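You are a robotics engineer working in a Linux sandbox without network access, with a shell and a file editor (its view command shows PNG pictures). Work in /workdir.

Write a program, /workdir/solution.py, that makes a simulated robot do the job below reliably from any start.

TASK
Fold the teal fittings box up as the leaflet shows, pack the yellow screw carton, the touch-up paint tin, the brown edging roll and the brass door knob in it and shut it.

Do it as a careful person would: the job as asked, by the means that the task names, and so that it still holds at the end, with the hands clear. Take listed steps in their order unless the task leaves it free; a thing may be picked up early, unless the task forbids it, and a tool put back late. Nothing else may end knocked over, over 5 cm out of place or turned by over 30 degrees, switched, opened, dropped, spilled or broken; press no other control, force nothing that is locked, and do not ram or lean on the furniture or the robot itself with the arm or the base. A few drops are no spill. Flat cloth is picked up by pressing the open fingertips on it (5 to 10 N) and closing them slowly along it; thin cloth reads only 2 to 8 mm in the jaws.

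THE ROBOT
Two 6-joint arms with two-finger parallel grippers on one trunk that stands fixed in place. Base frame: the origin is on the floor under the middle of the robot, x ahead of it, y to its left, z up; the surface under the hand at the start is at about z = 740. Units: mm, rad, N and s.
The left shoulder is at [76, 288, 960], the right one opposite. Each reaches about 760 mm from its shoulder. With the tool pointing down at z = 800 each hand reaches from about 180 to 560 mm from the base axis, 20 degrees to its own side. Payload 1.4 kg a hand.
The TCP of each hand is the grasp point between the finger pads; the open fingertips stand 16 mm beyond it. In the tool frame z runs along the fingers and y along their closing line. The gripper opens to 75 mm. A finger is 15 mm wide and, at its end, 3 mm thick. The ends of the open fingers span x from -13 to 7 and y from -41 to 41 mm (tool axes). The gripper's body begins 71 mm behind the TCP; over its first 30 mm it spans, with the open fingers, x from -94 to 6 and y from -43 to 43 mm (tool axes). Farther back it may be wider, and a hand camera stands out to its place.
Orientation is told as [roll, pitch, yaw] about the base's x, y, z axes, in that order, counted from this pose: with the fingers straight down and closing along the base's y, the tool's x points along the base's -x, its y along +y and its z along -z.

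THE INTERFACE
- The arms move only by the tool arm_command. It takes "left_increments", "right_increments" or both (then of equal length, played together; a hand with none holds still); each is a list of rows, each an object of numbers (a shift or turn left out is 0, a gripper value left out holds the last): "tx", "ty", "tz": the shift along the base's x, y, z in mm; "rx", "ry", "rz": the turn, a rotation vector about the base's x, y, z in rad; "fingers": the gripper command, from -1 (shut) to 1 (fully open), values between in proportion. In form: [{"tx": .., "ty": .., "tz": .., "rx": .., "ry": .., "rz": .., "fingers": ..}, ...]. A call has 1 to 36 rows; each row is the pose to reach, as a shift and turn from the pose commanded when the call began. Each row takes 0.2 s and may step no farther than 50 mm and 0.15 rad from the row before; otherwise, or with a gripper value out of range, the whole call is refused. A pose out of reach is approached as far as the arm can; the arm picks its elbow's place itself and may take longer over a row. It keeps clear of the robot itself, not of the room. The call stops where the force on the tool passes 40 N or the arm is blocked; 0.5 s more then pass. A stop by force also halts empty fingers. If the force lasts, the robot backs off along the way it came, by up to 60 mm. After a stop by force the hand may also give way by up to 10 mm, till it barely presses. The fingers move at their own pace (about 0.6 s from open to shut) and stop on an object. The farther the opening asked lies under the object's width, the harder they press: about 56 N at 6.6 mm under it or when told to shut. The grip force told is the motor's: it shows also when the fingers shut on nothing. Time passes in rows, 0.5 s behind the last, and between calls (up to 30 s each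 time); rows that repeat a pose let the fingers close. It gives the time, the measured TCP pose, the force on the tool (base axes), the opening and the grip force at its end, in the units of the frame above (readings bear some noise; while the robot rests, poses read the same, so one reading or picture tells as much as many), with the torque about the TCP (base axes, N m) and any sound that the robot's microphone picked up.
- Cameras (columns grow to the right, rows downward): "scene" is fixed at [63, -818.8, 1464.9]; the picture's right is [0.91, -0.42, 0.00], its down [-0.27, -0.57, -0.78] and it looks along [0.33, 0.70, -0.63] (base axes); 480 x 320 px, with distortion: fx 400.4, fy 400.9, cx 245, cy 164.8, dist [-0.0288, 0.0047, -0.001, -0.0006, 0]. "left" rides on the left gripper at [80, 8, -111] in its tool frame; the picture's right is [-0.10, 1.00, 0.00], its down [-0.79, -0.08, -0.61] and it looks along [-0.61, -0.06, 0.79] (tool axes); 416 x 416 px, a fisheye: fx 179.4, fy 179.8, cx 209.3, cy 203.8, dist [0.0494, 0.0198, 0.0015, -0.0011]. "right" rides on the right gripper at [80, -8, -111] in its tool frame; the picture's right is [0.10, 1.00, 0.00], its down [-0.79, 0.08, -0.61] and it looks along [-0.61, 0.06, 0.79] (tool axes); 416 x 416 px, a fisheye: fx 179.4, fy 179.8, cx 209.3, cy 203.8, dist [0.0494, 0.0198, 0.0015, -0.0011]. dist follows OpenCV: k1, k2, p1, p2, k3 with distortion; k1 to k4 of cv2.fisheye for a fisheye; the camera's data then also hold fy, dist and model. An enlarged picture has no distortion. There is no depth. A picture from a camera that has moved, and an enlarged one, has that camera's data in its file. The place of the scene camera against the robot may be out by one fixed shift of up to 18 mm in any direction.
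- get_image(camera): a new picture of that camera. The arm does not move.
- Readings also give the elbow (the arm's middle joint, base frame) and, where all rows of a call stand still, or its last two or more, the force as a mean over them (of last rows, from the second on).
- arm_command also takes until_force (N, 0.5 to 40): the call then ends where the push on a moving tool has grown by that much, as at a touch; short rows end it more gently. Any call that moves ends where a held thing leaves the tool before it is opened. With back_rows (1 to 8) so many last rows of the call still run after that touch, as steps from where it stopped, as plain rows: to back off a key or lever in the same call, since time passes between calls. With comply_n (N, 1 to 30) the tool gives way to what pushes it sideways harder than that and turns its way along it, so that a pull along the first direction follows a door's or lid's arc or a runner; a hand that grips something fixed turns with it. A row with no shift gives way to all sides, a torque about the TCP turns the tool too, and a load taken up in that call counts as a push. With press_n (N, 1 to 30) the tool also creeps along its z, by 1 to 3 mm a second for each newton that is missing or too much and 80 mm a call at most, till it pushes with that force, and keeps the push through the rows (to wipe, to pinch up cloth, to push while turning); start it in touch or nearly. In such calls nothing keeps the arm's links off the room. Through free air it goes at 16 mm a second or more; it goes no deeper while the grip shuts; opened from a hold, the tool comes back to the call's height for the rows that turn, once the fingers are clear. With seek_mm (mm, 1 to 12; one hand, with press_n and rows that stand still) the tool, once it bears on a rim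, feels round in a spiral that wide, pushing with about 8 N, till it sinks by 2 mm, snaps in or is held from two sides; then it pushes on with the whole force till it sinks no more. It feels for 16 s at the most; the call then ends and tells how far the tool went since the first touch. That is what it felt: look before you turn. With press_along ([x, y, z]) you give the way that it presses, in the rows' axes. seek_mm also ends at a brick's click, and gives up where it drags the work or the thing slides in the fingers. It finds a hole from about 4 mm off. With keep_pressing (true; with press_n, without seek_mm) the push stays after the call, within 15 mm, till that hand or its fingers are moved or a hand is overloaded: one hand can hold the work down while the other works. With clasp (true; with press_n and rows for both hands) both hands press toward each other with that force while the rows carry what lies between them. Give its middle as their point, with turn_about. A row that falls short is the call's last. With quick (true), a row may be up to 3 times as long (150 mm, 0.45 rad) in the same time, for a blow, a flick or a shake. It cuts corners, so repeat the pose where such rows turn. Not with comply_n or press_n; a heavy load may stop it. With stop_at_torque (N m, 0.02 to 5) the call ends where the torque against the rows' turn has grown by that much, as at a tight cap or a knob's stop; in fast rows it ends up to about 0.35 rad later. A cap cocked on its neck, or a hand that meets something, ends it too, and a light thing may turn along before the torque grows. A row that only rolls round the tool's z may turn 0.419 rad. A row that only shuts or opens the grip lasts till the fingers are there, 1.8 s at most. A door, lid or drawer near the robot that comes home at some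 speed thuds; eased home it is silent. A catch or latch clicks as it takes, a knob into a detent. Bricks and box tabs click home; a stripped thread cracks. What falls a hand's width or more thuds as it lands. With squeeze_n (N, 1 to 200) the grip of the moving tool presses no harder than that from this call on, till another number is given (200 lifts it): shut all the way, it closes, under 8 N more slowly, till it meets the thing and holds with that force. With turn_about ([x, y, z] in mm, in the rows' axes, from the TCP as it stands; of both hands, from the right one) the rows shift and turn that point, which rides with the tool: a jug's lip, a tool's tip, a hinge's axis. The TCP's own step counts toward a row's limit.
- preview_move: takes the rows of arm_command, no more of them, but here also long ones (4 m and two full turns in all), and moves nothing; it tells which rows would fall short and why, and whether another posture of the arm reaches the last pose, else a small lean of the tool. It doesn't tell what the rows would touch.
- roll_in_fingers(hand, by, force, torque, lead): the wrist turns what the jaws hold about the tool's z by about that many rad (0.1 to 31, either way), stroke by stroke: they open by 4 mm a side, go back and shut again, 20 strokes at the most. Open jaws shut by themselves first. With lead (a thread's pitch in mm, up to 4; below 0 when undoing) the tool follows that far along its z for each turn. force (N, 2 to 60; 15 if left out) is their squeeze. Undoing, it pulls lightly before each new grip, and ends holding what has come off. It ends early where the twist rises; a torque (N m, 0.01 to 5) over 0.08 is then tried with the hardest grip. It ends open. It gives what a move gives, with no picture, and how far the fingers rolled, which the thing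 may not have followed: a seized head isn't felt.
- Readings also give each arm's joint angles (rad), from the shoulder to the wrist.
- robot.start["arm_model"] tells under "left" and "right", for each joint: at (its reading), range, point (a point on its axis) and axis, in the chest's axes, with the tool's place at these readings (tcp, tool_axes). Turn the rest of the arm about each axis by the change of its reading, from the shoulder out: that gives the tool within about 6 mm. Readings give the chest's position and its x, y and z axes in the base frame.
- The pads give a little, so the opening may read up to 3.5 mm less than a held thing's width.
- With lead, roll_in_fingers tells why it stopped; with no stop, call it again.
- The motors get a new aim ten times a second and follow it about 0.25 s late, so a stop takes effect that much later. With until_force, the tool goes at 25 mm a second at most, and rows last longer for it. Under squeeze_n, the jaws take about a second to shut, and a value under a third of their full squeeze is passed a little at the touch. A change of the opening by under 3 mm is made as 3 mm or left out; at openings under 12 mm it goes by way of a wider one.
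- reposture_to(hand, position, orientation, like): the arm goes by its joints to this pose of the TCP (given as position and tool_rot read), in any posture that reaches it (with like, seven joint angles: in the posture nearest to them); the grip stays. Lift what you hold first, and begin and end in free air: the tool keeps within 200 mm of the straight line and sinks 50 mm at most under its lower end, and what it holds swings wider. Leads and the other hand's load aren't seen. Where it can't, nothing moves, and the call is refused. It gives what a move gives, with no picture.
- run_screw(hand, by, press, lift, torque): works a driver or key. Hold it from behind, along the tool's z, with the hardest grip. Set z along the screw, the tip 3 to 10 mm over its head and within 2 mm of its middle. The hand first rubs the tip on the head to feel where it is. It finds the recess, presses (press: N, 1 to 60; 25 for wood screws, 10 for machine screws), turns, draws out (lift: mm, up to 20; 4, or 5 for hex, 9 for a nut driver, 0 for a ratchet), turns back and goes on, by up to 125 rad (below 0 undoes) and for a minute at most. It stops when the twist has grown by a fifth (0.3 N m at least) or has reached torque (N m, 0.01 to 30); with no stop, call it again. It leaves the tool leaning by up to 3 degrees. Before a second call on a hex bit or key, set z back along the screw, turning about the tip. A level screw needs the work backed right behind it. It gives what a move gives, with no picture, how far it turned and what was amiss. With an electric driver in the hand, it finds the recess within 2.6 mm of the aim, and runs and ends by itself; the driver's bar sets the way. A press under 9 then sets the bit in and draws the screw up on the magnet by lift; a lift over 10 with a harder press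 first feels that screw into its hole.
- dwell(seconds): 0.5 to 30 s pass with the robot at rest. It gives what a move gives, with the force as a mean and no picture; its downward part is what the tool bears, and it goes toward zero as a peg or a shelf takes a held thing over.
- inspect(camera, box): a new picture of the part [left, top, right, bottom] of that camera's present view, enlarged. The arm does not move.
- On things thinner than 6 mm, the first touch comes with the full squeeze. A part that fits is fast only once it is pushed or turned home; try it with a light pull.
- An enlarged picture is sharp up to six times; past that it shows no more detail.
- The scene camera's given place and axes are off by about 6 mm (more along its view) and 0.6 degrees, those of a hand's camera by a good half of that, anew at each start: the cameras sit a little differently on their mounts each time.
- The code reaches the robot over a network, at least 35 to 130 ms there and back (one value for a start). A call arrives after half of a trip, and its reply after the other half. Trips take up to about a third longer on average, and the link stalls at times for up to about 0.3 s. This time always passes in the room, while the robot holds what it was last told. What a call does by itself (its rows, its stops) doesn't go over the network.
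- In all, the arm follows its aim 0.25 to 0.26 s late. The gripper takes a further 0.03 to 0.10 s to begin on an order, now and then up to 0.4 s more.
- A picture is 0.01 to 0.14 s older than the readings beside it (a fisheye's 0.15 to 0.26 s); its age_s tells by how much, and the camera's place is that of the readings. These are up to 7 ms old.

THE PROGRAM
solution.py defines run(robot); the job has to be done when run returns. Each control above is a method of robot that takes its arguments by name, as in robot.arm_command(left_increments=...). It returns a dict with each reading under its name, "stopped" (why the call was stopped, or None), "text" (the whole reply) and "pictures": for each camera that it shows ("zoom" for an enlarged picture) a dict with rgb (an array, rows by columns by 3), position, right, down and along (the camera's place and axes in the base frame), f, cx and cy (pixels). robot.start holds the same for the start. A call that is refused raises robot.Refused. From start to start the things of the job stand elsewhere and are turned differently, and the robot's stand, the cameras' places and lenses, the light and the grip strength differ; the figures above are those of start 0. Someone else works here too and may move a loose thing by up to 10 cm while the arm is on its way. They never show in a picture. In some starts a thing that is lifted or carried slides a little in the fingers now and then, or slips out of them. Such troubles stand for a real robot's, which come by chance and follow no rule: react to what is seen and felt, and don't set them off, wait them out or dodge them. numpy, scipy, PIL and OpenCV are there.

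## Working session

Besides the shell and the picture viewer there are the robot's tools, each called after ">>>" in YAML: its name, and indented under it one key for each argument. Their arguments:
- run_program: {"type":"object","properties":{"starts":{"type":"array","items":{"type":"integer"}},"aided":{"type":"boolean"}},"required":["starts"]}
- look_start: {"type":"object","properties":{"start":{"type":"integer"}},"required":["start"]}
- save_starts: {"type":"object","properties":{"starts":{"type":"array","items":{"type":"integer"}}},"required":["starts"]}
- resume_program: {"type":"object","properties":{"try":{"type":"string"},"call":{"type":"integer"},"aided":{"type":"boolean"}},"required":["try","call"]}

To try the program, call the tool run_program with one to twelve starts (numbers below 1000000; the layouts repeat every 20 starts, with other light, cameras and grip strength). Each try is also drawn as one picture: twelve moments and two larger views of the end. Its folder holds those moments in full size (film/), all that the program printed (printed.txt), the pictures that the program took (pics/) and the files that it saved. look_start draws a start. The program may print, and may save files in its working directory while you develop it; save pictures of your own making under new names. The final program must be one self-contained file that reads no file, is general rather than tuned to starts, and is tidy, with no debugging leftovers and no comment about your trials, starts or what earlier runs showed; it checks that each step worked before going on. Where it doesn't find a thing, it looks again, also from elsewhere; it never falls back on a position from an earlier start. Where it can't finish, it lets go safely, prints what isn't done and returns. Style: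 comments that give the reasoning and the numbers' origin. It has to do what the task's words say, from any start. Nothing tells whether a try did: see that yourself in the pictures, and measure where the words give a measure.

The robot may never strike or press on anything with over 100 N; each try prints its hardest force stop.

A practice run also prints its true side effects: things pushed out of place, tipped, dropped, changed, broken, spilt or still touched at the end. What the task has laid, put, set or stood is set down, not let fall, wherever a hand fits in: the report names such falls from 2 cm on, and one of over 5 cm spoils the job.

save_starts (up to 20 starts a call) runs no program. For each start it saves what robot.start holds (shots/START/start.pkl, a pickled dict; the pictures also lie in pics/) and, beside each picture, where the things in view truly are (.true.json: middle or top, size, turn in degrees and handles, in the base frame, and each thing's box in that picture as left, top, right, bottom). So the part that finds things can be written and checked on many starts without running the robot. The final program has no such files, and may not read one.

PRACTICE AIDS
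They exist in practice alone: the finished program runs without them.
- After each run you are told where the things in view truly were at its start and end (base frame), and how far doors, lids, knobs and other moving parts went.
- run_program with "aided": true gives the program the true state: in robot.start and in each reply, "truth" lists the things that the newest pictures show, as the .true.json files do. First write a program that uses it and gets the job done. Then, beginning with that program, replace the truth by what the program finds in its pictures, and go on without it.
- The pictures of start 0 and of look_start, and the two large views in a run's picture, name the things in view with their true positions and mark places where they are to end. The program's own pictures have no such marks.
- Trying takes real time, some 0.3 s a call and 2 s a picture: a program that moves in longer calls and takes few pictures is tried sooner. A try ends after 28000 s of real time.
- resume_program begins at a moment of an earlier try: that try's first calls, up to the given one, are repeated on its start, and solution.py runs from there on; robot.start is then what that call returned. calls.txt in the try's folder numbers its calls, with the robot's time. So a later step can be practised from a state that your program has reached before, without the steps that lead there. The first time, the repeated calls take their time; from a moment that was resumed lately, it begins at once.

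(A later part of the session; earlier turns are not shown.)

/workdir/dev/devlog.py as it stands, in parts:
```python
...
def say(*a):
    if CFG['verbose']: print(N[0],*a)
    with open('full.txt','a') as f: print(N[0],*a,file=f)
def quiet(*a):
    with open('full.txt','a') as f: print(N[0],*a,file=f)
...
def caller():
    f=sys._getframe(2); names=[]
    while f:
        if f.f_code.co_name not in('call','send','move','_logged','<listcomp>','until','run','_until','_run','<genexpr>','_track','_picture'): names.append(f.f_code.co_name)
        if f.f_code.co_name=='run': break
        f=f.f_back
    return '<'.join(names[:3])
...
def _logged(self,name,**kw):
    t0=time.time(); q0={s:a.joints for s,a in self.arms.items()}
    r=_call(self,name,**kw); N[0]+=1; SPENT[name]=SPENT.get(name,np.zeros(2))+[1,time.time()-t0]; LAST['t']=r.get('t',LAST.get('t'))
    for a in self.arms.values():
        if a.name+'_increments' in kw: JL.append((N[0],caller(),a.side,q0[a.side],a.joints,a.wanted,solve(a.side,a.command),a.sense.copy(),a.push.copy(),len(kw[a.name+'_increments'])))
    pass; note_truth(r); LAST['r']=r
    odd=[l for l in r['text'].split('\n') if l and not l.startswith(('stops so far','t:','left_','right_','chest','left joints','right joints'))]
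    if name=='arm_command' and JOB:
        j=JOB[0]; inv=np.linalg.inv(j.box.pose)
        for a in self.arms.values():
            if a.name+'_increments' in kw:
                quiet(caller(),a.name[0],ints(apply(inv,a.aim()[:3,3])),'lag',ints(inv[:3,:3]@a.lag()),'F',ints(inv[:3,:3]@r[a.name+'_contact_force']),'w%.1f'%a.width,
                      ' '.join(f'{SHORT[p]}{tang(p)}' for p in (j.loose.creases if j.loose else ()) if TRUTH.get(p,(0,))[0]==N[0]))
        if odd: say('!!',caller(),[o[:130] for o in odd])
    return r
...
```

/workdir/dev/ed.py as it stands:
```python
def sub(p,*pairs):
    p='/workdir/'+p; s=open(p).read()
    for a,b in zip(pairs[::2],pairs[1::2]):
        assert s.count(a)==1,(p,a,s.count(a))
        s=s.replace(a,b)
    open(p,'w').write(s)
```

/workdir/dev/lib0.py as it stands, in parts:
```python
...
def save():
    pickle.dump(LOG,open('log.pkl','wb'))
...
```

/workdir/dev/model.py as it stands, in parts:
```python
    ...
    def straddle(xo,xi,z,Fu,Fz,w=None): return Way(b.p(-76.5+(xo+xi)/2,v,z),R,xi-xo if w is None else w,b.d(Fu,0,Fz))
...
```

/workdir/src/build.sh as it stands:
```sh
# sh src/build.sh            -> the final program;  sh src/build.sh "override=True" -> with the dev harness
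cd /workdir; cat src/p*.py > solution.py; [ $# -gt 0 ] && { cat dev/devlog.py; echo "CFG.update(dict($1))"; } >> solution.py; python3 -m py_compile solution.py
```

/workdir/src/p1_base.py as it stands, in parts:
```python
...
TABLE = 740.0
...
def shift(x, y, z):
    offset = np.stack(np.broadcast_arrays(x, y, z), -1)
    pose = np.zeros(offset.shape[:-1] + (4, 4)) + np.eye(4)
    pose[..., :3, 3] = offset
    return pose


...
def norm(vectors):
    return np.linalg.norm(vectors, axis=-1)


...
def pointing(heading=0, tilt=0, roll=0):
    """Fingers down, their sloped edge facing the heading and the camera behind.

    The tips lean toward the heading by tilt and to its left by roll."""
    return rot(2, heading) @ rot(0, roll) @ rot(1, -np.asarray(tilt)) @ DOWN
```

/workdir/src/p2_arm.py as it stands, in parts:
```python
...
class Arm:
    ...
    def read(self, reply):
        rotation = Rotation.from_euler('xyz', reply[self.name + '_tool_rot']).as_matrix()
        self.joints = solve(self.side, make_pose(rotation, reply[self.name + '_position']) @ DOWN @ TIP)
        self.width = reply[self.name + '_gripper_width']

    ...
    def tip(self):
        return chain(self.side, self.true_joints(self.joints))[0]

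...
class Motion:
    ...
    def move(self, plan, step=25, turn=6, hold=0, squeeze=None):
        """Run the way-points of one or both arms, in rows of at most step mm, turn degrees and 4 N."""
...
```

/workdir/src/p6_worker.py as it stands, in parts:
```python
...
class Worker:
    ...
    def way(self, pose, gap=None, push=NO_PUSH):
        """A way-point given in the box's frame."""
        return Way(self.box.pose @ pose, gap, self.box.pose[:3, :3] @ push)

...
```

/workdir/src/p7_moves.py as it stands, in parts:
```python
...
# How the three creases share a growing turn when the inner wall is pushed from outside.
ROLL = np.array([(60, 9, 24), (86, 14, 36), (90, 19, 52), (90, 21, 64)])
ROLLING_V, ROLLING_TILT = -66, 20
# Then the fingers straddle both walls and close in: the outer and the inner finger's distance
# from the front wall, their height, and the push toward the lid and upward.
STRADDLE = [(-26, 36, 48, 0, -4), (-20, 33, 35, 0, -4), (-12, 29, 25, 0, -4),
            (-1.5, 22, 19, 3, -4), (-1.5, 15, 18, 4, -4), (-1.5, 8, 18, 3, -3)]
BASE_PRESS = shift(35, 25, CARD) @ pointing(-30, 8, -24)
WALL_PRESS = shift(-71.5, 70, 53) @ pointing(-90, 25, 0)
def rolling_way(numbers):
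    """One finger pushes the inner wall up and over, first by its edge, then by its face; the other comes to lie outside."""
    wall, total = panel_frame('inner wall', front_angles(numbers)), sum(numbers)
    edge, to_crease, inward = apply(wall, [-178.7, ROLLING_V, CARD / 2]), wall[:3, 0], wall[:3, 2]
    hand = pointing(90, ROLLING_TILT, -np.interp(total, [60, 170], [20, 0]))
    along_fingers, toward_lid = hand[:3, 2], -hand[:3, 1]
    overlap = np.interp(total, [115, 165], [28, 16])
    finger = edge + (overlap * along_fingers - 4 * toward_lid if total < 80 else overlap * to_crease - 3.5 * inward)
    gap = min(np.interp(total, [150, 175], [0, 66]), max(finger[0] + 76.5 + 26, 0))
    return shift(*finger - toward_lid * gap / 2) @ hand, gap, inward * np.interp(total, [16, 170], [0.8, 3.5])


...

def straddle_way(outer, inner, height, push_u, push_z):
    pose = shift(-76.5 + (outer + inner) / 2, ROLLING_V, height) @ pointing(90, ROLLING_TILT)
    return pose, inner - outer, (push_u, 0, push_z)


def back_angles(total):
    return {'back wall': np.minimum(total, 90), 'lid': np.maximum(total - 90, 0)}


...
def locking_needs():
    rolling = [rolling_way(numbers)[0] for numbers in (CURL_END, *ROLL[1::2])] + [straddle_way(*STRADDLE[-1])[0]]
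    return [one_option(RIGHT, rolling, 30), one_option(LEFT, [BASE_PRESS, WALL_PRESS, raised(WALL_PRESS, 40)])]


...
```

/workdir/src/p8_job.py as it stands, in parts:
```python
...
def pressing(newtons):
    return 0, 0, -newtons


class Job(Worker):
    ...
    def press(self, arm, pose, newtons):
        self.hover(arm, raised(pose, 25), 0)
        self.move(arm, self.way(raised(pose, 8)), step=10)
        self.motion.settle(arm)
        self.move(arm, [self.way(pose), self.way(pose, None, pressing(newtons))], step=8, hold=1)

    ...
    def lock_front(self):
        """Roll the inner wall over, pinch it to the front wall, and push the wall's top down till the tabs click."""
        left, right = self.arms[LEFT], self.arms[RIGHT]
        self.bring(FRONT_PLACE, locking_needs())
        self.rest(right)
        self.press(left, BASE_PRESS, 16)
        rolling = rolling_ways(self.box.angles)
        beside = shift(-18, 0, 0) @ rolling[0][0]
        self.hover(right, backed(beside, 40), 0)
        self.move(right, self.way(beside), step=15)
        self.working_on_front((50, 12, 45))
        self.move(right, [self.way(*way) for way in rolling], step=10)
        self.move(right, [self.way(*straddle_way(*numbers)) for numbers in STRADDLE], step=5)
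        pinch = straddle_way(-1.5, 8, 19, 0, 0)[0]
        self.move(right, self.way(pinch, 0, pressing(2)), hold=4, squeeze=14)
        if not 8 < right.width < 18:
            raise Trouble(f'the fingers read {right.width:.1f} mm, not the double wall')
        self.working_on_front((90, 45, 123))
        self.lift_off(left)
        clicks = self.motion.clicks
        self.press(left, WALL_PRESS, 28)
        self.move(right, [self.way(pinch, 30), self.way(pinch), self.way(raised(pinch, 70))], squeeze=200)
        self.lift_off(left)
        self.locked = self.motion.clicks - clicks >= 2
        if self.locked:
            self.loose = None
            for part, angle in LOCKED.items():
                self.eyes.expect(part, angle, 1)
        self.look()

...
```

```bash
cd /workdir && python - <<'E'
exec(open('dev/ed.py').read())
sub('src/p7_moves.py',"overlap = np.interp(total, [115, 165], [28, 16])","overlap = np.interp(total, [70, 110], [22, 14])")
sub('src/p8_job.py',"self.press(left, BASE_PRESS, 16)","self.press(left, BASE_PRESS, 12)")
sub('dev/devlog.py',"            if a.name+'_increments' in kw:\n                quiet(","            if a.name+'_increments' in kw or r['stopped'] or norm(a.push)>1:\n                quiet(")
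sub('dev/devlog.py',"        if odd: say('!!',caller(),[o[:130] for o in odd])","        if odd: say('!!',caller(),[o[:70] for o in odd]); quiet(odd)")
E
sh src/build.sh "override=True,resume=('044',466),stop='raising the back',troubles=1,verbose=True"
```

```text
(no output)
```

>>> resume_program:
  try: "044_start0"
  call: 466
  aided: true

```text
start 0: the program ran to its end; ended at 943 s after 15 calls; force stops 0; side effects: spares is still touched; spares front is still touched; spares inner is still touched; picture: runs/045_start0/film.png
truly, at the start (base frame, mm): teal fittings box middle [331.0, -7.0, 741.0], turned -71.0 degrees; yellow screw carton middle [284.0, 270.0, 752.0], turned -108.0 degrees; teal fittings box inside top [332.0, -6.0, 743.0], turned -71.0 degrees; touch-up paint tin middle [196.0, 156.0, 755.0], turned -155.0 degrees; brown edging roll middle [515.0, -183.0, 751.0], turned -89.0 degrees; brass door knob middle [278.0, -347.0, 753.0], turned 77.0 degrees; teal fittings box left side middle [292.0, 108.0, 741.0], turned to 0.0 degrees (shut 90.0, open 0.0); teal fittings box left back ear middle [387.0, 140.0, 741.0], turned to 0.0 degrees (shut 90.0, open 0.0); teal fittings box back wall middle [426.0, 26.0, 741.0], turned to -0.0 degrees (shut 90.0, open 0.0); teal fittings box left front ear middle [195.0, 75.0, 741.0], turned to -0.0 degrees (shut 90.0, open 0.0); teal fittings box right front ear middle [272.0, -153.0, 741.0], turned to -0.0 degrees (shut 90.0, open 0.0); teal fittings box front wall middle [235.0, -39.0, 741.0], turned to -0.0 degrees (shut 90.0, open 0.0); teal fittings box right side middle [369.0, -121.0, 741.0], turned to 0.0 degrees (shut 90.0, open 0.0); teal fittings box wall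 top middle [209.0, -47.0, 741.0], turned to -0.0 degrees (shut 90.0, open 0.0); teal fittings box left lid wing middle [484.0, 162.0, 741.0], turned to 0.0 degrees (shut 90.0, open 0.0); teal fittings box lid middle [517.0, 56.0, 741.0], turned to 0.0 degrees (shut 90.0, open 0.0)
truly, at the end (base frame, mm): teal fittings box middle [455.0, 27.0, 741.0], turned -52.0 degrees; yellow screw carton middle [338.0, 396.0, 752.0], turned -161.0 degrees; teal fittings box inside top [457.0, 28.0, 743.0], turned -52.0 degrees; touch-up paint tin middle [444.0, 416.0, 755.0], turned -136.0 degrees; brown edging roll middle [506.0, -402.0, 751.0], turned -101.0 degrees; brass door knob middle [332.0, -401.0, 753.0], turned 58.0 degrees; teal fittings box right front ear middle [440.0, -72.0, 768.0], turned to 91.0 degrees (shut 90.0, open 0.0); teal fittings box left back ear middle [471.0, 130.0, 768.0], turned to 86.5 degrees (shut 90.0, open 0.0); teal fittings box wall top middle [396.0, -18.0, 793.0], turned to 22.3 degrees (shut 90.0, open 0.0); teal fittings box inner wall middle [411.0, -7.0, 780.0], turned to 110.2 degrees (shut 90.0, open 0.0); teal fittings box back wall middle [535.0, 89.0, 742.0], turned to 0.1 degrees (shut 90.0, open 0.0); teal fittings box front wall middle [395.0, -19.0, 766.0], turned to 90.5 degrees (shut 90.0, open 0.0); teal fittings box left side middle [395.0, 106.0, 766.0], turned to 84.5 degrees (shut 90.0, open 0.0); teal fittings box right side middle [516.0, -51.0, 766.0], turned to 84.0 degrees (shut 90.0, open 0.0); teal fittings box right back ear middle [559.0, 16.0, 768.0], turned to 86.5 degrees (shut 90.0, open 0.0); teal fittings box left front ear middle [355.0, 38.0, 768.0], turned to 91.1 degrees (shut 90.0, open 0.0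)
truly, parts that move: teal fittings box left side turns from 90 (shut) to 0 (open) degrees: 0 at the start, 0 to 91.2 on the way, 84.5 at the end; teal fittings box left back ear turns from 90 (shut) to 0 (open) degrees: 0 at the start, 0 to 86.6 on the way, 86.5 at the end; teal fittings box back wall turns from 90 (shut) to 0 (open) degrees: -0 at the start, -1 to 4.7 on the way, 0.1 at the end; teal fittings box left front ear turns from 90 (shut) to 0 (open) degrees: -0 at the start, -0 to 105.8 on the way, 91.1 at the end; teal fittings box right front ear turns from 90 (shut) to 0 (open) degrees: -0 at the start, -0 to 96.4 on the way, 91 at the end; teal fittings box front wall turns from 90 (shut) to 0 (open) degrees: -0 at the start, -0 to 91.5 on the way, 90.5 at the end; teal fittings box right side turns from 90 (shut) to 0 (open) degrees: 0 at the start, 0 to 84 on the way, 84 at the end; teal fittings box wall top turns from 90 (shut) to 0 (open) degrees: -0 at the start, -0 to 33.4 on the way, 22.3 at the end
481 TROUBLE locking the front wall the fingers read 18.4 mm, not the double wall
halted
calls 481 real 47 sim 943.2 {'arm_c': '13,43', 'get_i': '2,3'} truth fw90.5 wt22.2 iw110.2 bw0.1 lid-0.1 flap0.0 ls84.5 lfe91.1 lbe86.5 lw1.0 rs83.9 rfe91.0 rbe86.5 rw0.9
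```

```bash
cd /workdir && cut -c1-230 runs/045_start0/full.txt | tail -14; python - <<'E'
from PIL import Image
a=Image.open('/workdir/runs/045_start0/film.png'); a.crop((0,600,1280,1000)).save('/tmp/a.png')
E
```

```text
474 settle<press<lock_front l 36,26,10 lag -1,-3,2 F 3,-2,-2 w0.0 
475 press<lock_front<form_front l 35,25,3 lag 0,1,-2 F 0,3,16 w0.0 
476 travel<travel<hover l 35,25,3 lag -0,1,-2 F 0,2,15 w0.0 
476 travel<travel<hover r -184,-72,75 lag 1,1,0 F 1,-0,0 w0.0 
477 see hover<lock_front<form_front OK 179,0 at 463,33,38 by 1,0,-0 err 9,6,1
478 lock_front<form_front<stepped l 34,25,3 lag -0,1,-2 F 0,2,15 w0.0 
478 lock_front<form_front<stepped r -171,-59,39 lag -3,1,-1 F 1,-0,2 w0.0 
479 lock_front<form_front<stepped l 34,25,3 lag 0,1,-2 F 0,2,15 w0.0 fw91.5 wt33.4 iw39.0
479 lock_front<form_front<stepped r -73,-66,62 lag -6,2,6 F 4,-1,6 w61.5 fw91.5 wt33.4 iw39.0
480 lock_front<form_front<stepped l 34,25,3 lag 0,0,-2 F 2,3,15 w0.0 fw90.5 wt17.9 iw108.2
480 lock_front<form_front<stepped r -73,-64,18 lag 7,1,28 F 1,-0,12 w20.8 fw90.5 wt17.9 iw108.2
481 lock_front<form_front<stepped l 34,25,3 lag 0,0,-2 F -0,3,15 w0.0 fw90.5 wt22.2 iw110.2
481 lock_front<form_front<stepped r -72,-66,19 lag 5,2,27 F -3,1,8 w18.4 fw90.5 wt22.2 iw110.2
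481 TROUBLE locking the front wall the fingers read 18.4 mm, not the double wall
```

View /tmp/a.png

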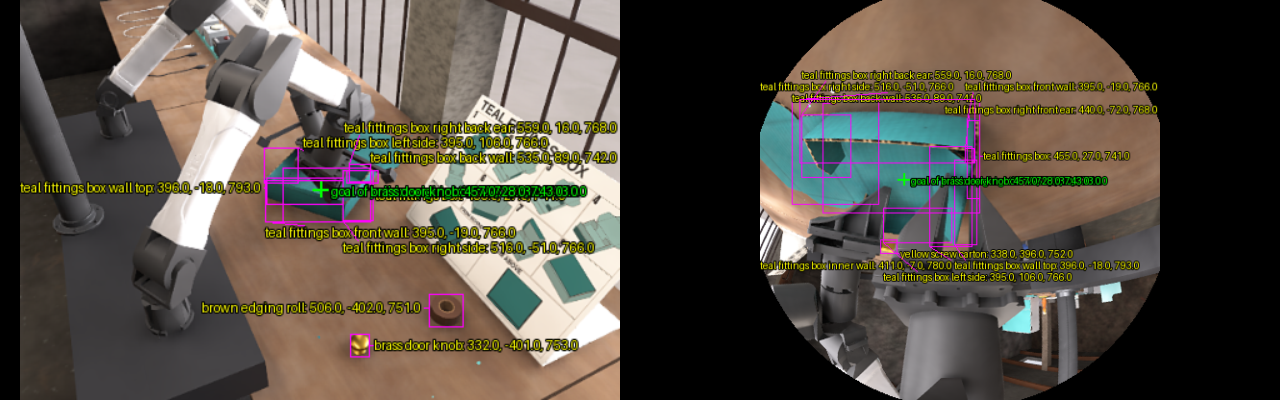

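```bash
cd /workdir && python - <<'E'
exec(open('dev/ed.py').read())
sub('src/p7_moves.py',"    overlap = np.interp(total, [70, 110], [22, 14])\n","",
"(overlap * along_fingers - 4 * toward_lid if total < 80 else overlap * to_crease - 3.5 * inward)","(OVERLAP * along_fingers - 4 * toward_lid if total < 80 else OVERLAP * to_crease - 3.5 * inward)",
"ROLL = np.array([(60, 9, 24), (86, 14, 36), (90, 19, 52), (90, 21, 64)])\nROLLING_V, ROLLING_TILT = -66, 20",
"ROLL = np.array([(60, 12, 21), (86, 19, 30), (90, 26, 43), (90, 30, 55)])\nROLLING_V, ROLLING_TILT = -66, 20\nOVERLAP = 14                                # the finger does not slide on card, so it keeps the leverage that it starts with",
"inward * np.interp(total, [16, 170], [0.8, 3.5])","inward * np.interp(total, [16, 130, 170], [0.8, 2.5, 5])",
"""# Then the fingers straddle both walls and close in: the outer and the inner finger's distance
# from the front wall, their height, and the push toward the lid and upward.
STRADDLE = [(-26, 36, 48, 0, -4), (-20, 33, 35, 0, -4), (-12, 29, 25, 0, -4),
            (-1.5, 22, 19, 3, -4), (-1.5, 15, 18, 4, -4), (-1.5, 8, 18, 3, -3)]""",
"""# Then the fingers straddle both walls, go down and only then close in: the outer and the inner
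# finger's distance from the front wall, their height, and the push toward the lid and upward.
STRADDLE = [(-26, 38, 48, 0, -6), (-24, 37, 32, 0, -7), (-20, 34, 19, 0, -7),
            (-1.5, 24, 17, 2, -6), (-1.5, 15, 17, 3, -5), (-1.5, 8, 18, 3, -3)]""")
sub('src/p8_job.py',"        self.move(right, [self.way(*straddle_way(*numbers)) for numbers in STRADDLE], step=5)\n",
"""        self.move(right, [self.way(*straddle_way(*numbers)) for numbers in STRADDLE[:3]], step=6)
        self.move(right, [self.way(*straddle_way(*numbers)) for numbers in STRADDLE[3:]], step=3)
""")
E
sh src/build.sh "override=True,resume=('044',466),stop='raising the back',troubles=1,verbose=True"
```

```text
(no output)
```

>>> resume_program:
  try: "044_start0"
  call: 466
  aided: true

```text
start 0: the program ran to its end; ended at 943 s after 14 calls; force stops 0; side effects: spares is still touched; spares roll is still touched; spares right front ear is still touched; spares inner is still touched; picture: runs/046_start0/film.png
truly, at the start (base frame, mm): teal fittings box middle [331.0, -7.0, 741.0], turned -71.0 degrees; yellow screw carton middle [284.0, 270.0, 752.0], turned -108.0 degrees; teal fittings box inside top [332.0, -6.0, 743.0], turned -71.0 degrees; touch-up paint tin middle [196.0, 156.0, 755.0], turned -155.0 degrees; brown edging roll middle [515.0, -183.0, 751.0], turned -89.0 degrees; brass door knob middle [278.0, -347.0, 753.0], turned 77.0 degrees; teal fittings box left side middle [292.0, 108.0, 741.0], turned to 0.0 degrees (shut 90.0, open 0.0); teal fittings box left back ear middle [387.0, 140.0, 741.0], turned to 0.0 degrees (shut 90.0, open 0.0); teal fittings box back wall middle [426.0, 26.0, 741.0], turned to -0.0 degrees (shut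 90.0, open 0.0); teal fittings box left front ear middle [195.0, 75.0, 741.0], turned to -0.0 degrees (shut 90.0, open 0.0); teal fittings box right front ear middle [272.0, -153.0, 741.0], turned to -0.0 degrees (shut 90.0, open 0.0); teal fittings box front wall middle [235.0, -39.0, 741.0], turned to -0.0 degrees (shut 90.0, open 0.0); teal fittings box right side middle [369.0, -121.0, 741.0], turned to 0.0 degrees (shut 90.0, open 0.0); teal fittings box wall top middle [209.0, -47.0, 741.0], turned to -0.0 degrees (shut 90.0, open 0.0); teal fittings box left lid wing middle [484.0, 162.0, 741.0], turned to 0.0 degrees (shut 90.0, open 0.0); teal fittings box lid middle [517.0, 56.0, 741.0], turned to 0.0 degrees (shut 90.0, open 0.0)
truly, at the end (base frame, mm): teal fittings box middle [455.0, 28.0, 741.0], turned -52.0 degrees; yellow screw carton middle [338.0, 396.0, 752.0], turned -161.0 degrees; teal fittings box inside top [457.0, 29.0, 743.0], turned -52.0 degrees; touch-up paint tin middle [444.0, 416.0, 755.0], turned -136.0 degrees; brown edging roll middle [506.0, -402.0, 751.0], turned -101.0 degrees; brass door knob middle [332.0, -401.0, 753.0], turned 58.0 degrees; teal fittings box right front ear middle [439.0, -76.0, 770.0], turned to 83.0 degrees (shut 90.0, open 0.0); teal fittings box left back ear middle [471.0, 130.0, 768.0], turned to 86.5 degrees (shut 90.0, open 0.0); teal fittings box front wall middle [386.0, -26.0, 763.0], turned to 61.7 degrees (shut 90.0, open 0.0); teal fittings box back wall middle [535.0, 89.0, 741.0], turned to 0.1 degrees (shut 90.0, open 0.0); teal fittings box wall top middle [376.0, -34.0, 787.0], turned to 16.6 degrees (shut 90.0, open 0.0); teal fittings box left side middle [395.0, 106.0, 766.0],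 turned to 84.4 degrees (shut 90.0, open 0.0); teal fittings box inner wall middle [388.0, -25.0, 809.0], turned to 51.0 degrees (shut 90.0, open 0.0); teal fittings box right side middle [517.0, -52.0, 765.0], turned to 80.6 degrees (shut 90.0, open 0.0); teal fittings box right back ear middle [560.0, 15.0, 769.0], turned to 86.5 degrees (shut 90.0, open 0.0); teal fittings box left front ear middle [353.0, 37.0, 768.0], turned to 85.8 degrees (shut 90.0, open 0.0)
truly, parts that move: teal fittings box left side turns from 90 (shut) to 0 (open) degrees: 0 at the start, 0 to 89.7 on the way, 84.4 at the end; teal fittings box left back ear turns from 90 (shut) to 0 (open) degrees: 0 at the start, 0 to 86.5 on the way, 86.5 at the end; teal fittings box back wall turns from 90 (shut) to 0 (open) degrees: -0 at the start, -0.4 to 0.1 on the way, 0.1 at the end; teal fittings box left front ear turns from 90 (shut) to 0 (open) degrees: -0 at the start, -0 to 104.1 on the way, 85.8 at the end; teal fittings box right front ear turns from 90 (shut) to 0 (open) degrees: -0 at the start, -0 to 96 on the way, 83 at the end; teal fittings box front wall turns from 90 (shut) to 0 (open) degrees: -0 at the start, -0 to 91.4 on the way, 61.7 at the end; teal fittings box right side turns from 90 (shut) to 0 (open) degrees: 0 at the start, 0 to 81.7 on the way, 80.6 at the end; teal fittings box wall top turns from 90 (shut) to 0 (open) degrees: -0 at the start, -0 to 34.3 on the way, 16.6 at the end
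480 TROUBLE locking the front wall the fingers read 27.3 mm, not the double wall
halted
calls 480 real 56 sim 942.9 {'arm_c': '12,52', 'get_i': '2,3'} truth fw61.7 wt16.6 iw51.0 bw0.1 lid-0.0 flap0.0 ls84.4 lfe85.8 lbe86.5 lw1.0 rs80.6 rfe83.0 rbe86.5 rw0.9
```

```bash
cd /workdir && cut -c1-230 runs/046_start0/full.txt | tail -14; python - <<'E'
from PIL import Image
a=Image.open('/workdir/runs/046_start0/film.png'); a.crop((0,600,1280,1000)).save('/tmp/a.png')
E
```

```text
474 travel<travel<hover l 35,25,3 lag 0,2,-2 F -0,-1,14 w0.0 
474 travel<travel<hover r -187,-75,81 lag -1,2,1 F 1,-1,-0 w0.0 
475 see hover<lock_front<form_front OK 182,0 at 463,33,39 by 1,0,-0 err 9,6,2
476 lock_front<form_front<stepped l 34,25,3 lag 0,2,-2 F 0,-1,14 w0.0 
476 lock_front<form_front<stepped r -174,-61,46 lag -1,2,-2 F 0,-1,2 w0.0 
477 lock_front<form_front<stepped l 34,25,3 lag 1,2,-2 F -1,-0,14 w0.0 fw91.4 wt34.3 iw46.3
477 lock_front<form_front<stepped r -72,-66,62 lag -2,2,3 F 6,-2,4 w62.4 fw91.4 wt34.3 iw46.3
478 lock_front<form_front<stepped l 34,25,3 lag 1,2,-2 F -1,-0,14 w0.0 fw60.0 wt21.3 iw58.6
478 lock_front<form_front<stepped r -69,-66,19 lag -5,0,-12 F 2,-1,7 w54.6 fw60.0 wt21.3 iw58.6
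479 lock_front<form_front<stepped l 34,25,3 lag 1,2,-2 F -0,-0,13 w0.0 fw69.2 wt14.1 iw57.9
479 lock_front<form_front<stepped r -73,-66,18 lag -1,1,-8 F 2,1,-2 w35.1 fw69.2 wt14.1 iw57.9
480 lock_front<form_front<stepped l 34,25,3 lag 1,2,-2 F 0,0,14 w0.0 fw61.7 wt16.6 iw51.0
480 lock_front<form_front<stepped r -72,-66,19 lag -14,-0,-6 F 1,1,0 w27.3 fw61.7 wt16.6 iw51.0
480 TROUBLE locking the front wall the fingers read 27.3 mm, not the double wall
```

View /tmp/a.png

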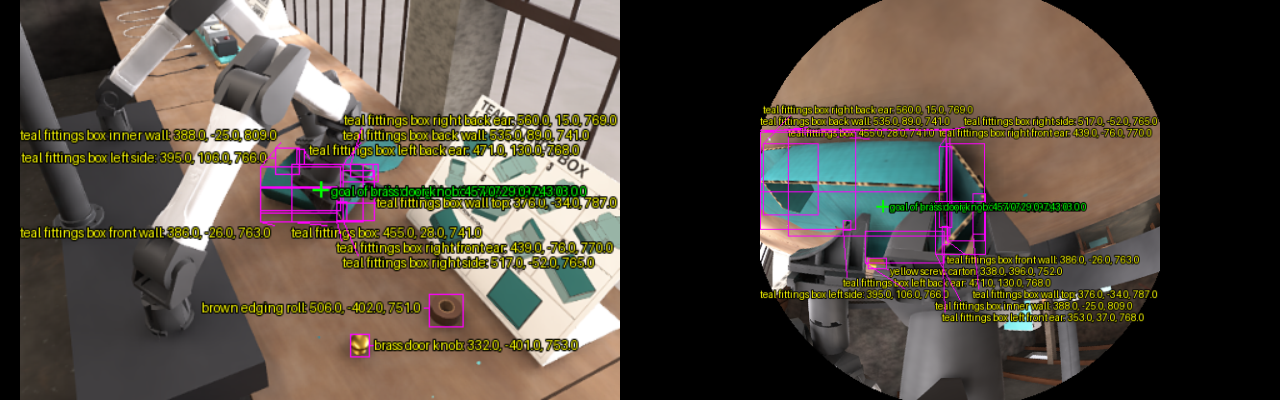

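```bash
cd /workdir && python - <<'E'
exec(open('dev/ed.py').read())
sub('src/p7_moves.py',"max(finger[0] + 76.5 + 26, 0))","max(finger[0] + 76.5 + 13, 0))","[0, 66]","[0, 50]",
"""# Then the fingers straddle both walls, go down and only then close in: the outer and the inner
# finger's distance from the front wall, their height, and the push toward the lid and upward.
STRADDLE = [(-26, 38, 48, 0, -6), (-24, 37, 32, 0, -7), (-20, 34, 19, 0, -7),
            (-1.5, 24, 17, 2, -6), (-1.5, 15, 17, 3, -5), (-1.5, 8, 18, 3, -3)]""",
"""# Then the fingers straddle both walls, too close together for the inner wall to swing back up, go down and close in:
# the outer and the inner finger's distance from the front wall, their height, and the push toward the lid and upward.
STRADDLE = [(-12, 34, 48, 0, -6), (-7, 33, 34, 0, -7), (-4, 31, 20, 0, -7),
            (-1.5, 22, 18, 2, -6), (-1.5, 15, 18, 3, -5), (-1.5, 8, 18, 3, -3)]""")
E
sh src/build.sh "override=True,resume=('044',466),stop='raising the back',troubles=1,verbose=True"
```

```text
(no output)
```

>>> resume_program:
  try: "044_start0"
  call: 466
  aided: true

```text
start 0: the program ran to its end; ended at 943 s after 14 calls; force stops 0; side effects: spares is still touched; spares front is still touched; spares inner is still touched; picture: runs/047_start0/film.png
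truly, at the start (base frame, mm): teal fittings box middle [331.0, -7.0, 741.0], turned -71.0 degrees; yellow screw carton middle [284.0, 270.0, 752.0], turned -108.0 degrees; teal fittings box inside top [332.0, -6.0, 743.0], turned -71.0 degrees; touch-up paint tin middle [196.0, 156.0, 755.0], turned -155.0 degrees; brown edging roll middle [515.0, -183.0, 751.0], turned -89.0 degrees; brass door knob middle [278.0, -347.0, 753.0], turned 77.0 degrees; teal fittings box left side middle [292.0, 108.0, 741.0], turned to 0.0 degrees (shut 90.0, open 0.0); teal fittings box left back ear middle [387.0, 140.0, 741.0], turned to 0.0 degrees (shut 90.0, open 0.0); teal fittings box back wall middle [426.0, 26.0, 741.0], turned to -0.0 degrees (shut 90.0, open 0.0); teal fittings box left front ear middle [195.0, 75.0, 741.0], turned to -0.0 degrees (shut 90.0, open 0.0); teal fittings box right front ear middle [272.0, -153.0, 741.0], turned to -0.0 degrees (shut 90.0, open 0.0); teal fittings box front wall middle [235.0, -39.0, 741.0], turned to -0.0 degrees (shut 90.0, open 0.0); teal fittings box right side middle [369.0, -121.0, 741.0], turned to 0.0 degrees (shut 90.0, open 0.0); teal fittings box wall top middle [209.0, -47.0, 741.0], turned to -0.0 degrees (shut 90.0, open 0.0); teal fittings box left lid wing middle [484.0, 162.0, 741.0], turned to 0.0 degrees (shut 90.0, open 0.0); teal fittings box lid middle [517.0, 56.0, 741.0], turned to 0.0 degrees (shut 90.0, open 0.0)
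truly, at the end (base frame, mm): teal fittings box middle [455.0, 28.0, 741.0], turned -52.0 degrees; yellow screw carton middle [338.0, 396.0, 752.0], turned -161.0 degrees; teal fittings box inside top [457.0, 29.0, 743.0], turned -52.0 degrees; touch-up paint tin middle [444.0, 416.0, 755.0], turned -136.0 degrees; brown edging roll middle [506.0, -402.0, 751.0], turned -101.0 degrees; brass door knob middle [332.0, -401.0, 753.0], turned 58.0 degrees; teal fittings box right front ear middle [439.0, -72.0, 768.0], turned to 89.5 degrees (shut 90.0, open 0.0); teal fittings box left back ear middle [471.0, 130.0, 768.0], turned to 86.5 degrees (shut 90.0, open 0.0); teal fittings box wall top middle [395.0, -18.0, 793.0], turned to 29.2 degrees (shut 90.0, open 0.0); teal fittings box inner wall middle [408.0, -9.0, 776.0], turned to 114.8 degrees (shut 90.0, open 0.0); teal fittings box back wall middle [535.0, 89.0, 741.0], turned to 0.1 degrees (shut 90.0, open 0.0); teal fittings box front wall middle [394.0, -19.0, 766.0], turned to 89.4 degrees (shut 90.0, open 0.0); teal fittings box left side middle [395.0, 106.0, 766.0], turned to 85.4 degrees (shut 90.0, open 0.0); teal fittings box right side middle [515.0, -50.0, 766.0], turned to 85.3 degrees (shut 90.0, open 0.0); teal fittings box right back ear middle [558.0, 17.0, 768.0], turned to 86.5 degrees (shut 90.0, open 0.0); teal fittings box left front ear middle [355.0, 38.0, 768.0], turned to 89.5 degrees (shut 90.0, open 0.0)
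truly, parts that move: teal fittings box left side turns from 90 (shut) to 0 (open) degrees: 0 at the start, 0 to 89.7 on the way, 85.4 at the end; teal fittings box left back ear turns from 90 (shut) to 0 (open) degrees: 0 at the start, 0 to 86.5 on the way, 86.5 at the end; teal fittings box back wall turns from 90 (shut) to 0 (open) degrees: -0 at the start, -0.4 to 0.1 on the way, 0.1 at the end; teal fittings box left front ear turns from 90 (shut) to 0 (open) degrees: -0 at the start, -0 to 104.8 on the way, 89.5 at the end; teal fittings box right front ear turns from 90 (shut) to 0 (open) degrees: -0 at the start, -0 to 96 on the way, 89.5 at the end; teal fittings box front wall turns from 90 (shut) to 0 (open) degrees: -0 at the start, -0 to 91.4 on the way, 89.4 at the end; teal fittings box right side turns from 90 (shut) to 0 (open) degrees: 0 at the start, 0 to 85.3 on the way, 85.3 at the end; teal fittings box wall top turns from 90 (shut) to 0 (open) degrees: -0 at the start, -0 to 32 on the way, 29.2 at the end
480 TROUBLE locking the front wall the fingers read 18.4 mm, not the double wall
halted
calls 480 real 59 sim 942.9 {'arm_c': '12,55', 'get_i': '2,3'} truth fw89.4 wt29.2 iw114.7 bw0.1 lid-0.1 flap0.0 ls85.4 lfe89.5 lbe86.5 lw1.0 rs85.3 rfe89.5 rbe86.5 rw0.9
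```

```bash
cd /workdir && cut -c1-230 runs/047_start0/full.txt | grep " r " | tail -6; python - <<'E'
from PIL import Image
a=Image.open('/workdir/runs/047_start0/film.png'); a.crop((640,600,1280,1000)).resize((1280,800),Image.LANCZOS).save('/tmp/a.png')
E
```

```text
474 travel<travel<hover r -187,-75,81 lag -1,3,0 F 1,-1,-1 w0.0 
476 lock_front<form_front<stepped r -174,-61,46 lag -1,1,-2 F -2,-1,2 w0.0 
477 lock_front<form_front<stepped r -66,-64,61 lag -4,-1,4 F 1,-0,4 w49.5 fw91.4 wt32.0 iw48.1
478 lock_front<form_front<stepped r -63,-66,20 lag 3,-0,23 F -3,-1,16 w34.9 fw90.8 wt25.3 iw91.9
479 lock_front<form_front<stepped r -73,-66,18 lag 6,1,23 F -1,-1,10 w19.9 fw89.3 wt27.0 iw112.2
480 lock_front<form_front<stepped r -72,-66,19 lag 5,1,22 F -5,2,6 w18.4 fw89.4 wt29.2 iw114.7
```

View /tmp/a.png

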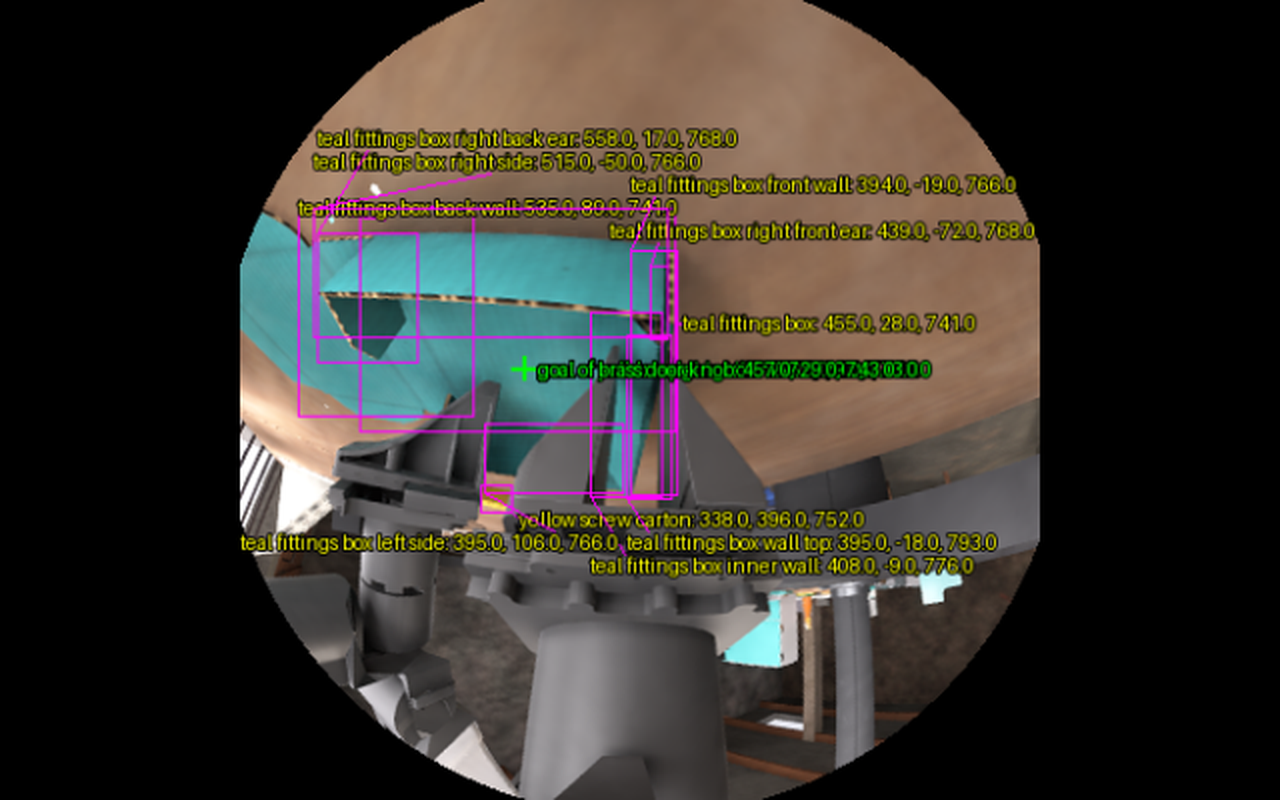

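```bash
cd /workdir && python - <<'E'
exec(open('dev/ed.py').read())
s=open('src/p7_moves.py').read()
a=s.index("# Then the fingers straddle"); b=s.index("BASE_PRESS =")
s=s[:a]+s[b:]
a=s.index("def straddle_way"); b=s.index("def back_angles")
s=s[:a]+'''def straddle(height, gap):
    """The fingers on either side of both walls; the outer one stays off the front wall till they close."""
    outer = np.interp(gap, [24, 37, 47], [-1.5, -8, -12])
    return shift(-76.5 + outer + gap / 2, ROLLING_V, height) @ pointing(90, ROLLING_TILT)


def straddling_gap(height):
    """Any wider, the inner wall would swing back up; any narrower, the fingers would stick on the walls."""
    return np.interp(height, [24, 44], [37, 47])


'''+s[b:]
s=s.replace("[straddle_way(*STRADDLE[-1])[0]]","[straddle(PINCH_HEIGHT, 10)]").replace("BASE_PRESS =","PINCH_HEIGHT = 24\nBASE_PRESS =")
open('src/p7_moves.py','w').write(s)
sub('src/p8_job.py',"""        self.move(right, [self.way(*straddle_way(*numbers)) for numbers in STRADDLE[:3]], step=6)
        self.move(right, [self.way(*straddle_way(*numbers)) for numbers in STRADDLE[3:]], step=3)
        pinch = straddle_way(-1.5, 8, 19, 0, 0)[0]
        self.move(right, self.way(pinch, 0, pressing(2)), hold=4, squeeze=14)
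""","""        height = 56
        for newtons in np.arange(6, 21, 1.5):
            gap = straddling_gap(height - 6)
            self.move(right, self.way(straddle(height - 6, gap), gap, pressing(newtons)), step=6)
            height = right.tip()[2, 3] - TABLE
            if height < PINCH_HEIGHT + 4:
                break
        pinch = straddle(height, 13)
        self.move(right, [self.way(straddle(height - 3, gap), gap, (3, 0, -7)) for gap in (30, 24, 19, 15)])
        self.move(right, self.way(pinch, 0, pressing(2)), hold=4, squeeze=14)
""")
E
sh src/build.sh "override=True,resume=('044',466),stop='raising the back',troubles=1,verbose=True"
```

```text
(no output)
```

>>> resume_program:
  try: "044_start0"
  call: 466
  aided: true

```text
start 0: the program ran to its end; ended at 992 s after 43 calls; force stops 0; side effects: spares is still touched; spares inner is still touched; spares right front ear is still touched; picture: runs/048_start0/film.png
truly, at the start (base frame, mm): teal fittings box middle [331.0, -7.0, 741.0], turned -71.0 degrees; yellow screw carton middle [284.0, 270.0, 752.0], turned -108.0 degrees; teal fittings box inside top [332.0, -6.0, 743.0], turned -71.0 degrees; touch-up paint tin middle [196.0, 156.0, 755.0], turned -155.0 degrees; brown edging roll middle [515.0, -183.0, 751.0], turned -89.0 degrees; brass door knob middle [278.0, -347.0, 753.0], turned 77.0 degrees; teal fittings box left side middle [292.0, 108.0, 741.0], turned to 0.0 degrees (shut 90.0, open 0.0); teal fittings box left back ear middle [387.0, 140.0, 741.0], turned to 0.0 degrees (shut 90.0, open 0.0); teal fittings box back wall middle [426.0, 26.0, 741.0], turned to -0.0 degrees (shut 90.0, open 0.0); teal fittings box left front ear middle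 [195.0, 75.0, 741.0], turned to -0.0 degrees (shut 90.0, open 0.0); teal fittings box right front ear middle [272.0, -153.0, 741.0], turned to -0.0 degrees (shut 90.0, open 0.0); teal fittings box front wall middle [235.0, -39.0, 741.0], turned to -0.0 degrees (shut 90.0, open 0.0); teal fittings box right side middle [369.0, -121.0, 741.0], turned to 0.0 degrees (shut 90.0, open 0.0); teal fittings box wall top middle [209.0, -47.0, 741.0], turned to -0.0 degrees (shut 90.0, open 0.0); teal fittings box left lid wing middle [484.0, 162.0, 741.0], turned to 0.0 degrees (shut 90.0, open 0.0); teal fittings box lid middle [517.0, 56.0, 741.0], turned to 0.0 degrees (shut 90.0, open 0.0)
truly, at the end (base frame, mm): teal fittings box middle [454.0, 26.0, 741.0], turned -54.0 degrees; yellow screw carton middle [338.0, 396.0, 752.0], turned -161.0 degrees; teal fittings box inside top [455.0, 27.0, 743.0], turned -54.0 degrees; brown edging roll middle [506.0, -402.0, 751.0], turned -101.0 degrees; brass door knob middle [332.0, -401.0, 753.0], turned 58.0 degrees; teal fittings box right front ear middle [437.0, -76.0, 771.0], turned to 88.1 degrees (shut 90.0, open 0.0); teal fittings box left back ear middle [472.0, 129.0, 768.0], turned to 86.4 degrees (shut 90.0, open 0.0); teal fittings box back wall middle [535.0, 86.0, 741.0], turned to 0.1 degrees (shut 90.0, open 0.0); teal fittings box left side middle [395.0, 106.0, 765.0], turned to 83.8 degrees (shut 90.0, open 0.0); teal fittings box inner wall middle [372.0, -34.0, 755.0], turned to 110.4 degrees (shut 90.0, open 0.0); teal fittings box front wall middle [373.0, -33.0, 747.0], turned to 13.3 degrees (shut 90.0, open 0.0); teal fittings box right side middle [514.0, -56.0, 765.0], turned to 78.3 degrees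 (shut 90.0, open 0.0); teal fittings box wall top middle [354.0, -47.0, 756.0], turned to 66.5 degrees (shut 90.0, open 0.0); teal fittings box right back ear middle [559.0, 10.0, 770.0], turned to 86.4 degrees (shut 90.0, open 0.0); teal fittings box left front ear middle [353.0, 39.0, 769.0], turned to 88.7 degrees (shut 90.0, open 0.0); teal fittings box lid middle [612.0, 142.0, 742.0], turned to -0.1 degrees (shut 90.0, open 0.0)
truly, parts that move: teal fittings box left side turns from 90 (shut) to 0 (open) degrees: 0 at the start, 0 to 89.7 on the way, 83.8 at the end; teal fittings box left back ear turns from 90 (shut) to 0 (open) degrees: 0 at the start, 0 to 86.5 on the way, 86.4 at the end; teal fittings box back wall turns from 90 (shut) to 0 (open) degrees: -0 at the start, -0.4 to 0.1 on the way, 0.1 at the end; teal fittings box left front ear turns from 90 (shut) to 0 (open) degrees: -0 at the start, -0 to 104 on the way, 88.7 at the end; teal fittings box right front ear turns from 90 (shut) to 0 (open) degrees: -0 at the start, -0 to 95.8 on the way, 88.1 at the end; teal fittings box front wall turns from 90 (shut) to 0 (open) degrees: -0 at the start, -0 to 91.4 on the way, 13.3 at the end; teal fittings box right side turns from 90 (shut) to 0 (open) degrees: 0 at the start, 0 to 88.8 on the way, 78.3 at the end; teal fittings box wall top turns from 90 (shut) to 0 (open) degrees: -0 at the start, -0 to 80.5 on the way, 66.5 at the end
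487 see hover<press<lock_front OK 160,0 at 461,27,39 by -3,-5,1 err 11,2,1 wt 46/59.0* lfe 85/90.0* rs 79/87.8*
498 see hover<press<lock_front OK 147,2 at 462,32,38 by -1,1,-0 err 7,5,1 wt 34/43.7* iw 80/69.3*
509 TROUBLE locking the front wall the fingers read 2.5 mm, not the double wall
halted
calls 509 real 140 sim 991.6 {'arm_c': '35,128', 'get_i': '7,10', 'inspe': '1,1'} truth fw13.3 wt66.5 iw110.4 bw0.1 lid-0.0 flap0.0 ls83.8 lfe88.7 lbe86.4 lw1.0 rs78.3 rfe88.1 rbe86.4 rw0.8
```

```bash
cd /workdir && cut -c1-200 runs/048_start0/full.txt | awk '$1>=476' | grep -v " l 3[45],2[45],3 " ; python - <<'E'
from PIL import Image
import glob
f=sorted(glob.glob('/workdir/runs/048_start0/pics/*.png')); print(f)
W=Image.new('RGB',(416*4,416*2))
for i,p in enumerate(f[2:]): W.paste(Image.open(p).resize((416,416)),(416*(i%4),416*(i//4)))
W.save('/tmp/a.png')
E
```

```text
476 lock_front<form_front<stepped r -174,-61,46 lag -2,2,-2 F -1,-0,2 w0.0 
477 lock_front<form_front<stepped r -66,-64,61 lag -2,-0,2 F 5,-1,5 w49.5 fw91.4 wt32.3 iw50.5
478 lock_front<form_front<stepped r -65,-66,50 lag -2,1,4 F -3,1,8 w46.5 fw91.1 wt32.3 iw68.6
479 lock_front<form_front<stepped r -65,-66,48 lag -3,1,4 F -1,0,10 w46.4 fw91.0 wt31.2 iw75.1
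480 lock_front<form_front<stepped r -65,-66,45 lag -2,1,0 F -7,2,13 w46.5 fw90.9 wt30.1 iw84.7
481 lock_front<form_front<stepped r -65,-66,40 lag 5,-1,-6 F -1,1,8 w46.6 fw90.6 wt27.4 iw96.8
482 lock_front<form_front<stepped r -66,-66,28 lag 6,-2,-3 F 1,-1,11 w39.4 fw89.1 wt30.3 iw104.2
483 lock_front<form_front<stepped r -70,-66,22 lag 5,-1,-6 F 7,-2,2 w22.8 fw89.5 wt41.3 iw117.1
484 lock_front<form_front<stepped r -71,-66,25 lag -0,-1,-9 F 7,-3,-2 w12.4 fw90.5 wt50.5 iw123.0
485 lift_off<lock_front<form_front l 35,26,71 lag -2,-0,0 F 0,0,-3 w0.0 fw90.6 wt57.9 iw121.2
485 lift_off<lock_front<form_front r -71,-66,25 lag -7,-1,-9 F 3,-0,-2 w8.8 fw90.6 wt57.9 iw121.2
486 travel<travel<hover l -71,70,78 lag -1,0,-1 F -1,7,1 w0.0 fw90.5 wt59.0 iw120.4
486 travel<travel<hover r -71,-66,25 lag -7,-1,-9 F 3,-0,-2 w8.7 fw90.5 wt59.0 iw120.4
487 see hover<press<lock_front OK 160,0 at 461,27,39 by -3,-5,1 err 11,2,1 wt 46/59.0* lfe 85/90.0* rs 79/87.8*
488 press<lock_front<form_front l -71,70,61 lag -1,1,-1 F 0,-1,3 w0.0 fw90.5 wt59.0 iw120.3
488 press<lock_front<form_front r -66,-63,25 lag -7,-1,-9 F 3,-1,-2 w8.7 fw90.5 wt59.0 iw120.3
489 settle<press<lock_front l -72,70,61 lag -0,0,-1 F 0,0,-0 w0.0 fw90.5 wt59.1 iw120.3
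489 settle<press<lock_front r -66,-63,25 lag -7,-1,-9 F 3,-1,-2 w8.7 fw90.5 wt59.1 iw120.3
490 press<lock_front<form_front l -71,70,53 lag -3,7,-3 F 1,2,33 w0.0 fw90.5 wt61.3 iw118.2
490 press<lock_front<form_front r -66,-63,25 lag -7,-2,-8 F 3,-1,-5 w8.8 fw90.5 wt61.3 iw118.2
491 lock_front<form_front<stepped l -71,70,53 lag -2,6,-5 F -1,2,32 w0.0 fw89.9 wt80.5 iw84.5
491 lock_front<form_front<stepped r -71,-66,95 lag -4,-3,-0 F 2,-1,-2 w29.8 fw89.9 wt80.5 iw84.5
492 lift_off<lock_front<form_front l -73,76,118 lag -1,1,-1 F -0,2,-3 w0.0 fw51.9 wt43.7 iw69.3
495 see look<lock_front<form_front OK 512,3 at 463,31,38 by 2,4,-1 err 8,4,1 fw 51/51.9 wt 35/43.7 iw 78/69.3
495 -- locking the front wall 960.8
496 travel<travel<rest r -405,-268,120 lag -2,2,-1 F 1,5,1 w74.5 
497 travel<travel<hover l 35,25,28 lag -2,2,-1 F -0,-1,1 w0.0 
498 see hover<press<lock_front OK 147,2 at 462,32,38 by -1,1,-0 err 7,5,1 wt 34/43.7* iw 80/69.3*
499 press<lock_front<form_front l 36,25,11 lag -1,1,-1 F 1,-3,1 w0.0 
500 settle<press<lock_front l 35,25,11 lag -1,1,-1 F -3,4,0 w0.0 
502 travel<travel<hover r -118,-80,113 lag -1,1,-1 F 1,-1,-2 w0.0 
503 see hover<lock_front<form_front OK 183,0 at 463,31,38 by 0,-1,0 err 8,4,1
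504 lock_front<form_front<stepped l 36,26,3 lag -1,2,-2 F 1,2,15 w0.0 
504 lock_front<form_front<stepped r -112,-66,76 lag -2,2,-1 F -0,-1,2 w0.0 
505 lock_front<form_front<stepped l 36,26,3 lag -1,2,-2 F 1,3,15 w0.0 fw33.8 wt45.6 iw75.9
505 lock_front<form_front<stepped r -66,-64,61 lag -4,-1,-10 F 5,-0,-0 w49.5 fw33.8 wt45.6 iw75.9
506 lock_front<form_front<stepped l 36,26,3 lag -1,1,-2 F 0,2,15 w0.0 fw23.7 wt48.1 iw79.0
506 lock_front<form_front<stepped r -65,-66,50 lag -13,1,-7 F -2,1,6 w46.6 fw23.7 wt48.1 iw79.0
507 lock_front<form_front<stepped l 36,26,3 lag -1,1,-2 F -1,1,14 w0.0 fw-0.0 wt57.2 iw99.4
507 lock_front<form_front<stepped r -65,-66,38 lag -18,1,-17 F 1,0,4 w43.6 fw-0.0 wt57.2 iw99.4
508 lock_front<form_front<stepped l 36,26,3 lag -1,1,-2 F 0,1,16 w0.0 fw-0.0 wt71.9 iw112.2
508 lock_front<form_front<stepped r -70,-66,18 lag -16,1,-7 F 3,1,3 w15.8 fw-0.0 wt71.9 iw112.2
509 lock_front<form_front<stepped l 36,26,3 lag -1,1,-2 F 0,1,16 w0.0 fw13.3 wt66.5 iw110.4
509 lock_front<form_front<stepped r -71,-66,21 lag -5,1,-6 F 3,-1,-2 w2.5 fw13.3 wt66.5 iw110.4
509 TROUBLE locking the front wall the fingers read 2.5 mm, not the double wall
['/workdir/runs/048_start0/pics/525_zoom.png', '/workdir/runs/048_start0/pics/529_left.png', '/workdir/runs/048_start0/pics/534_right.png', '/workdir/runs/048_start0/pics/546_left.png', '/workdir/runs/048_start0/pics/553_left.png', '/workdir/runs/048_start0/pics/554_right.png', '/workdir/runs/048_start0/pics/555_zoom.png', '/workdir/runs/048_start0/pics/558_left.png', '/workdir/runs/048_start0/pics/563_right.png']
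```

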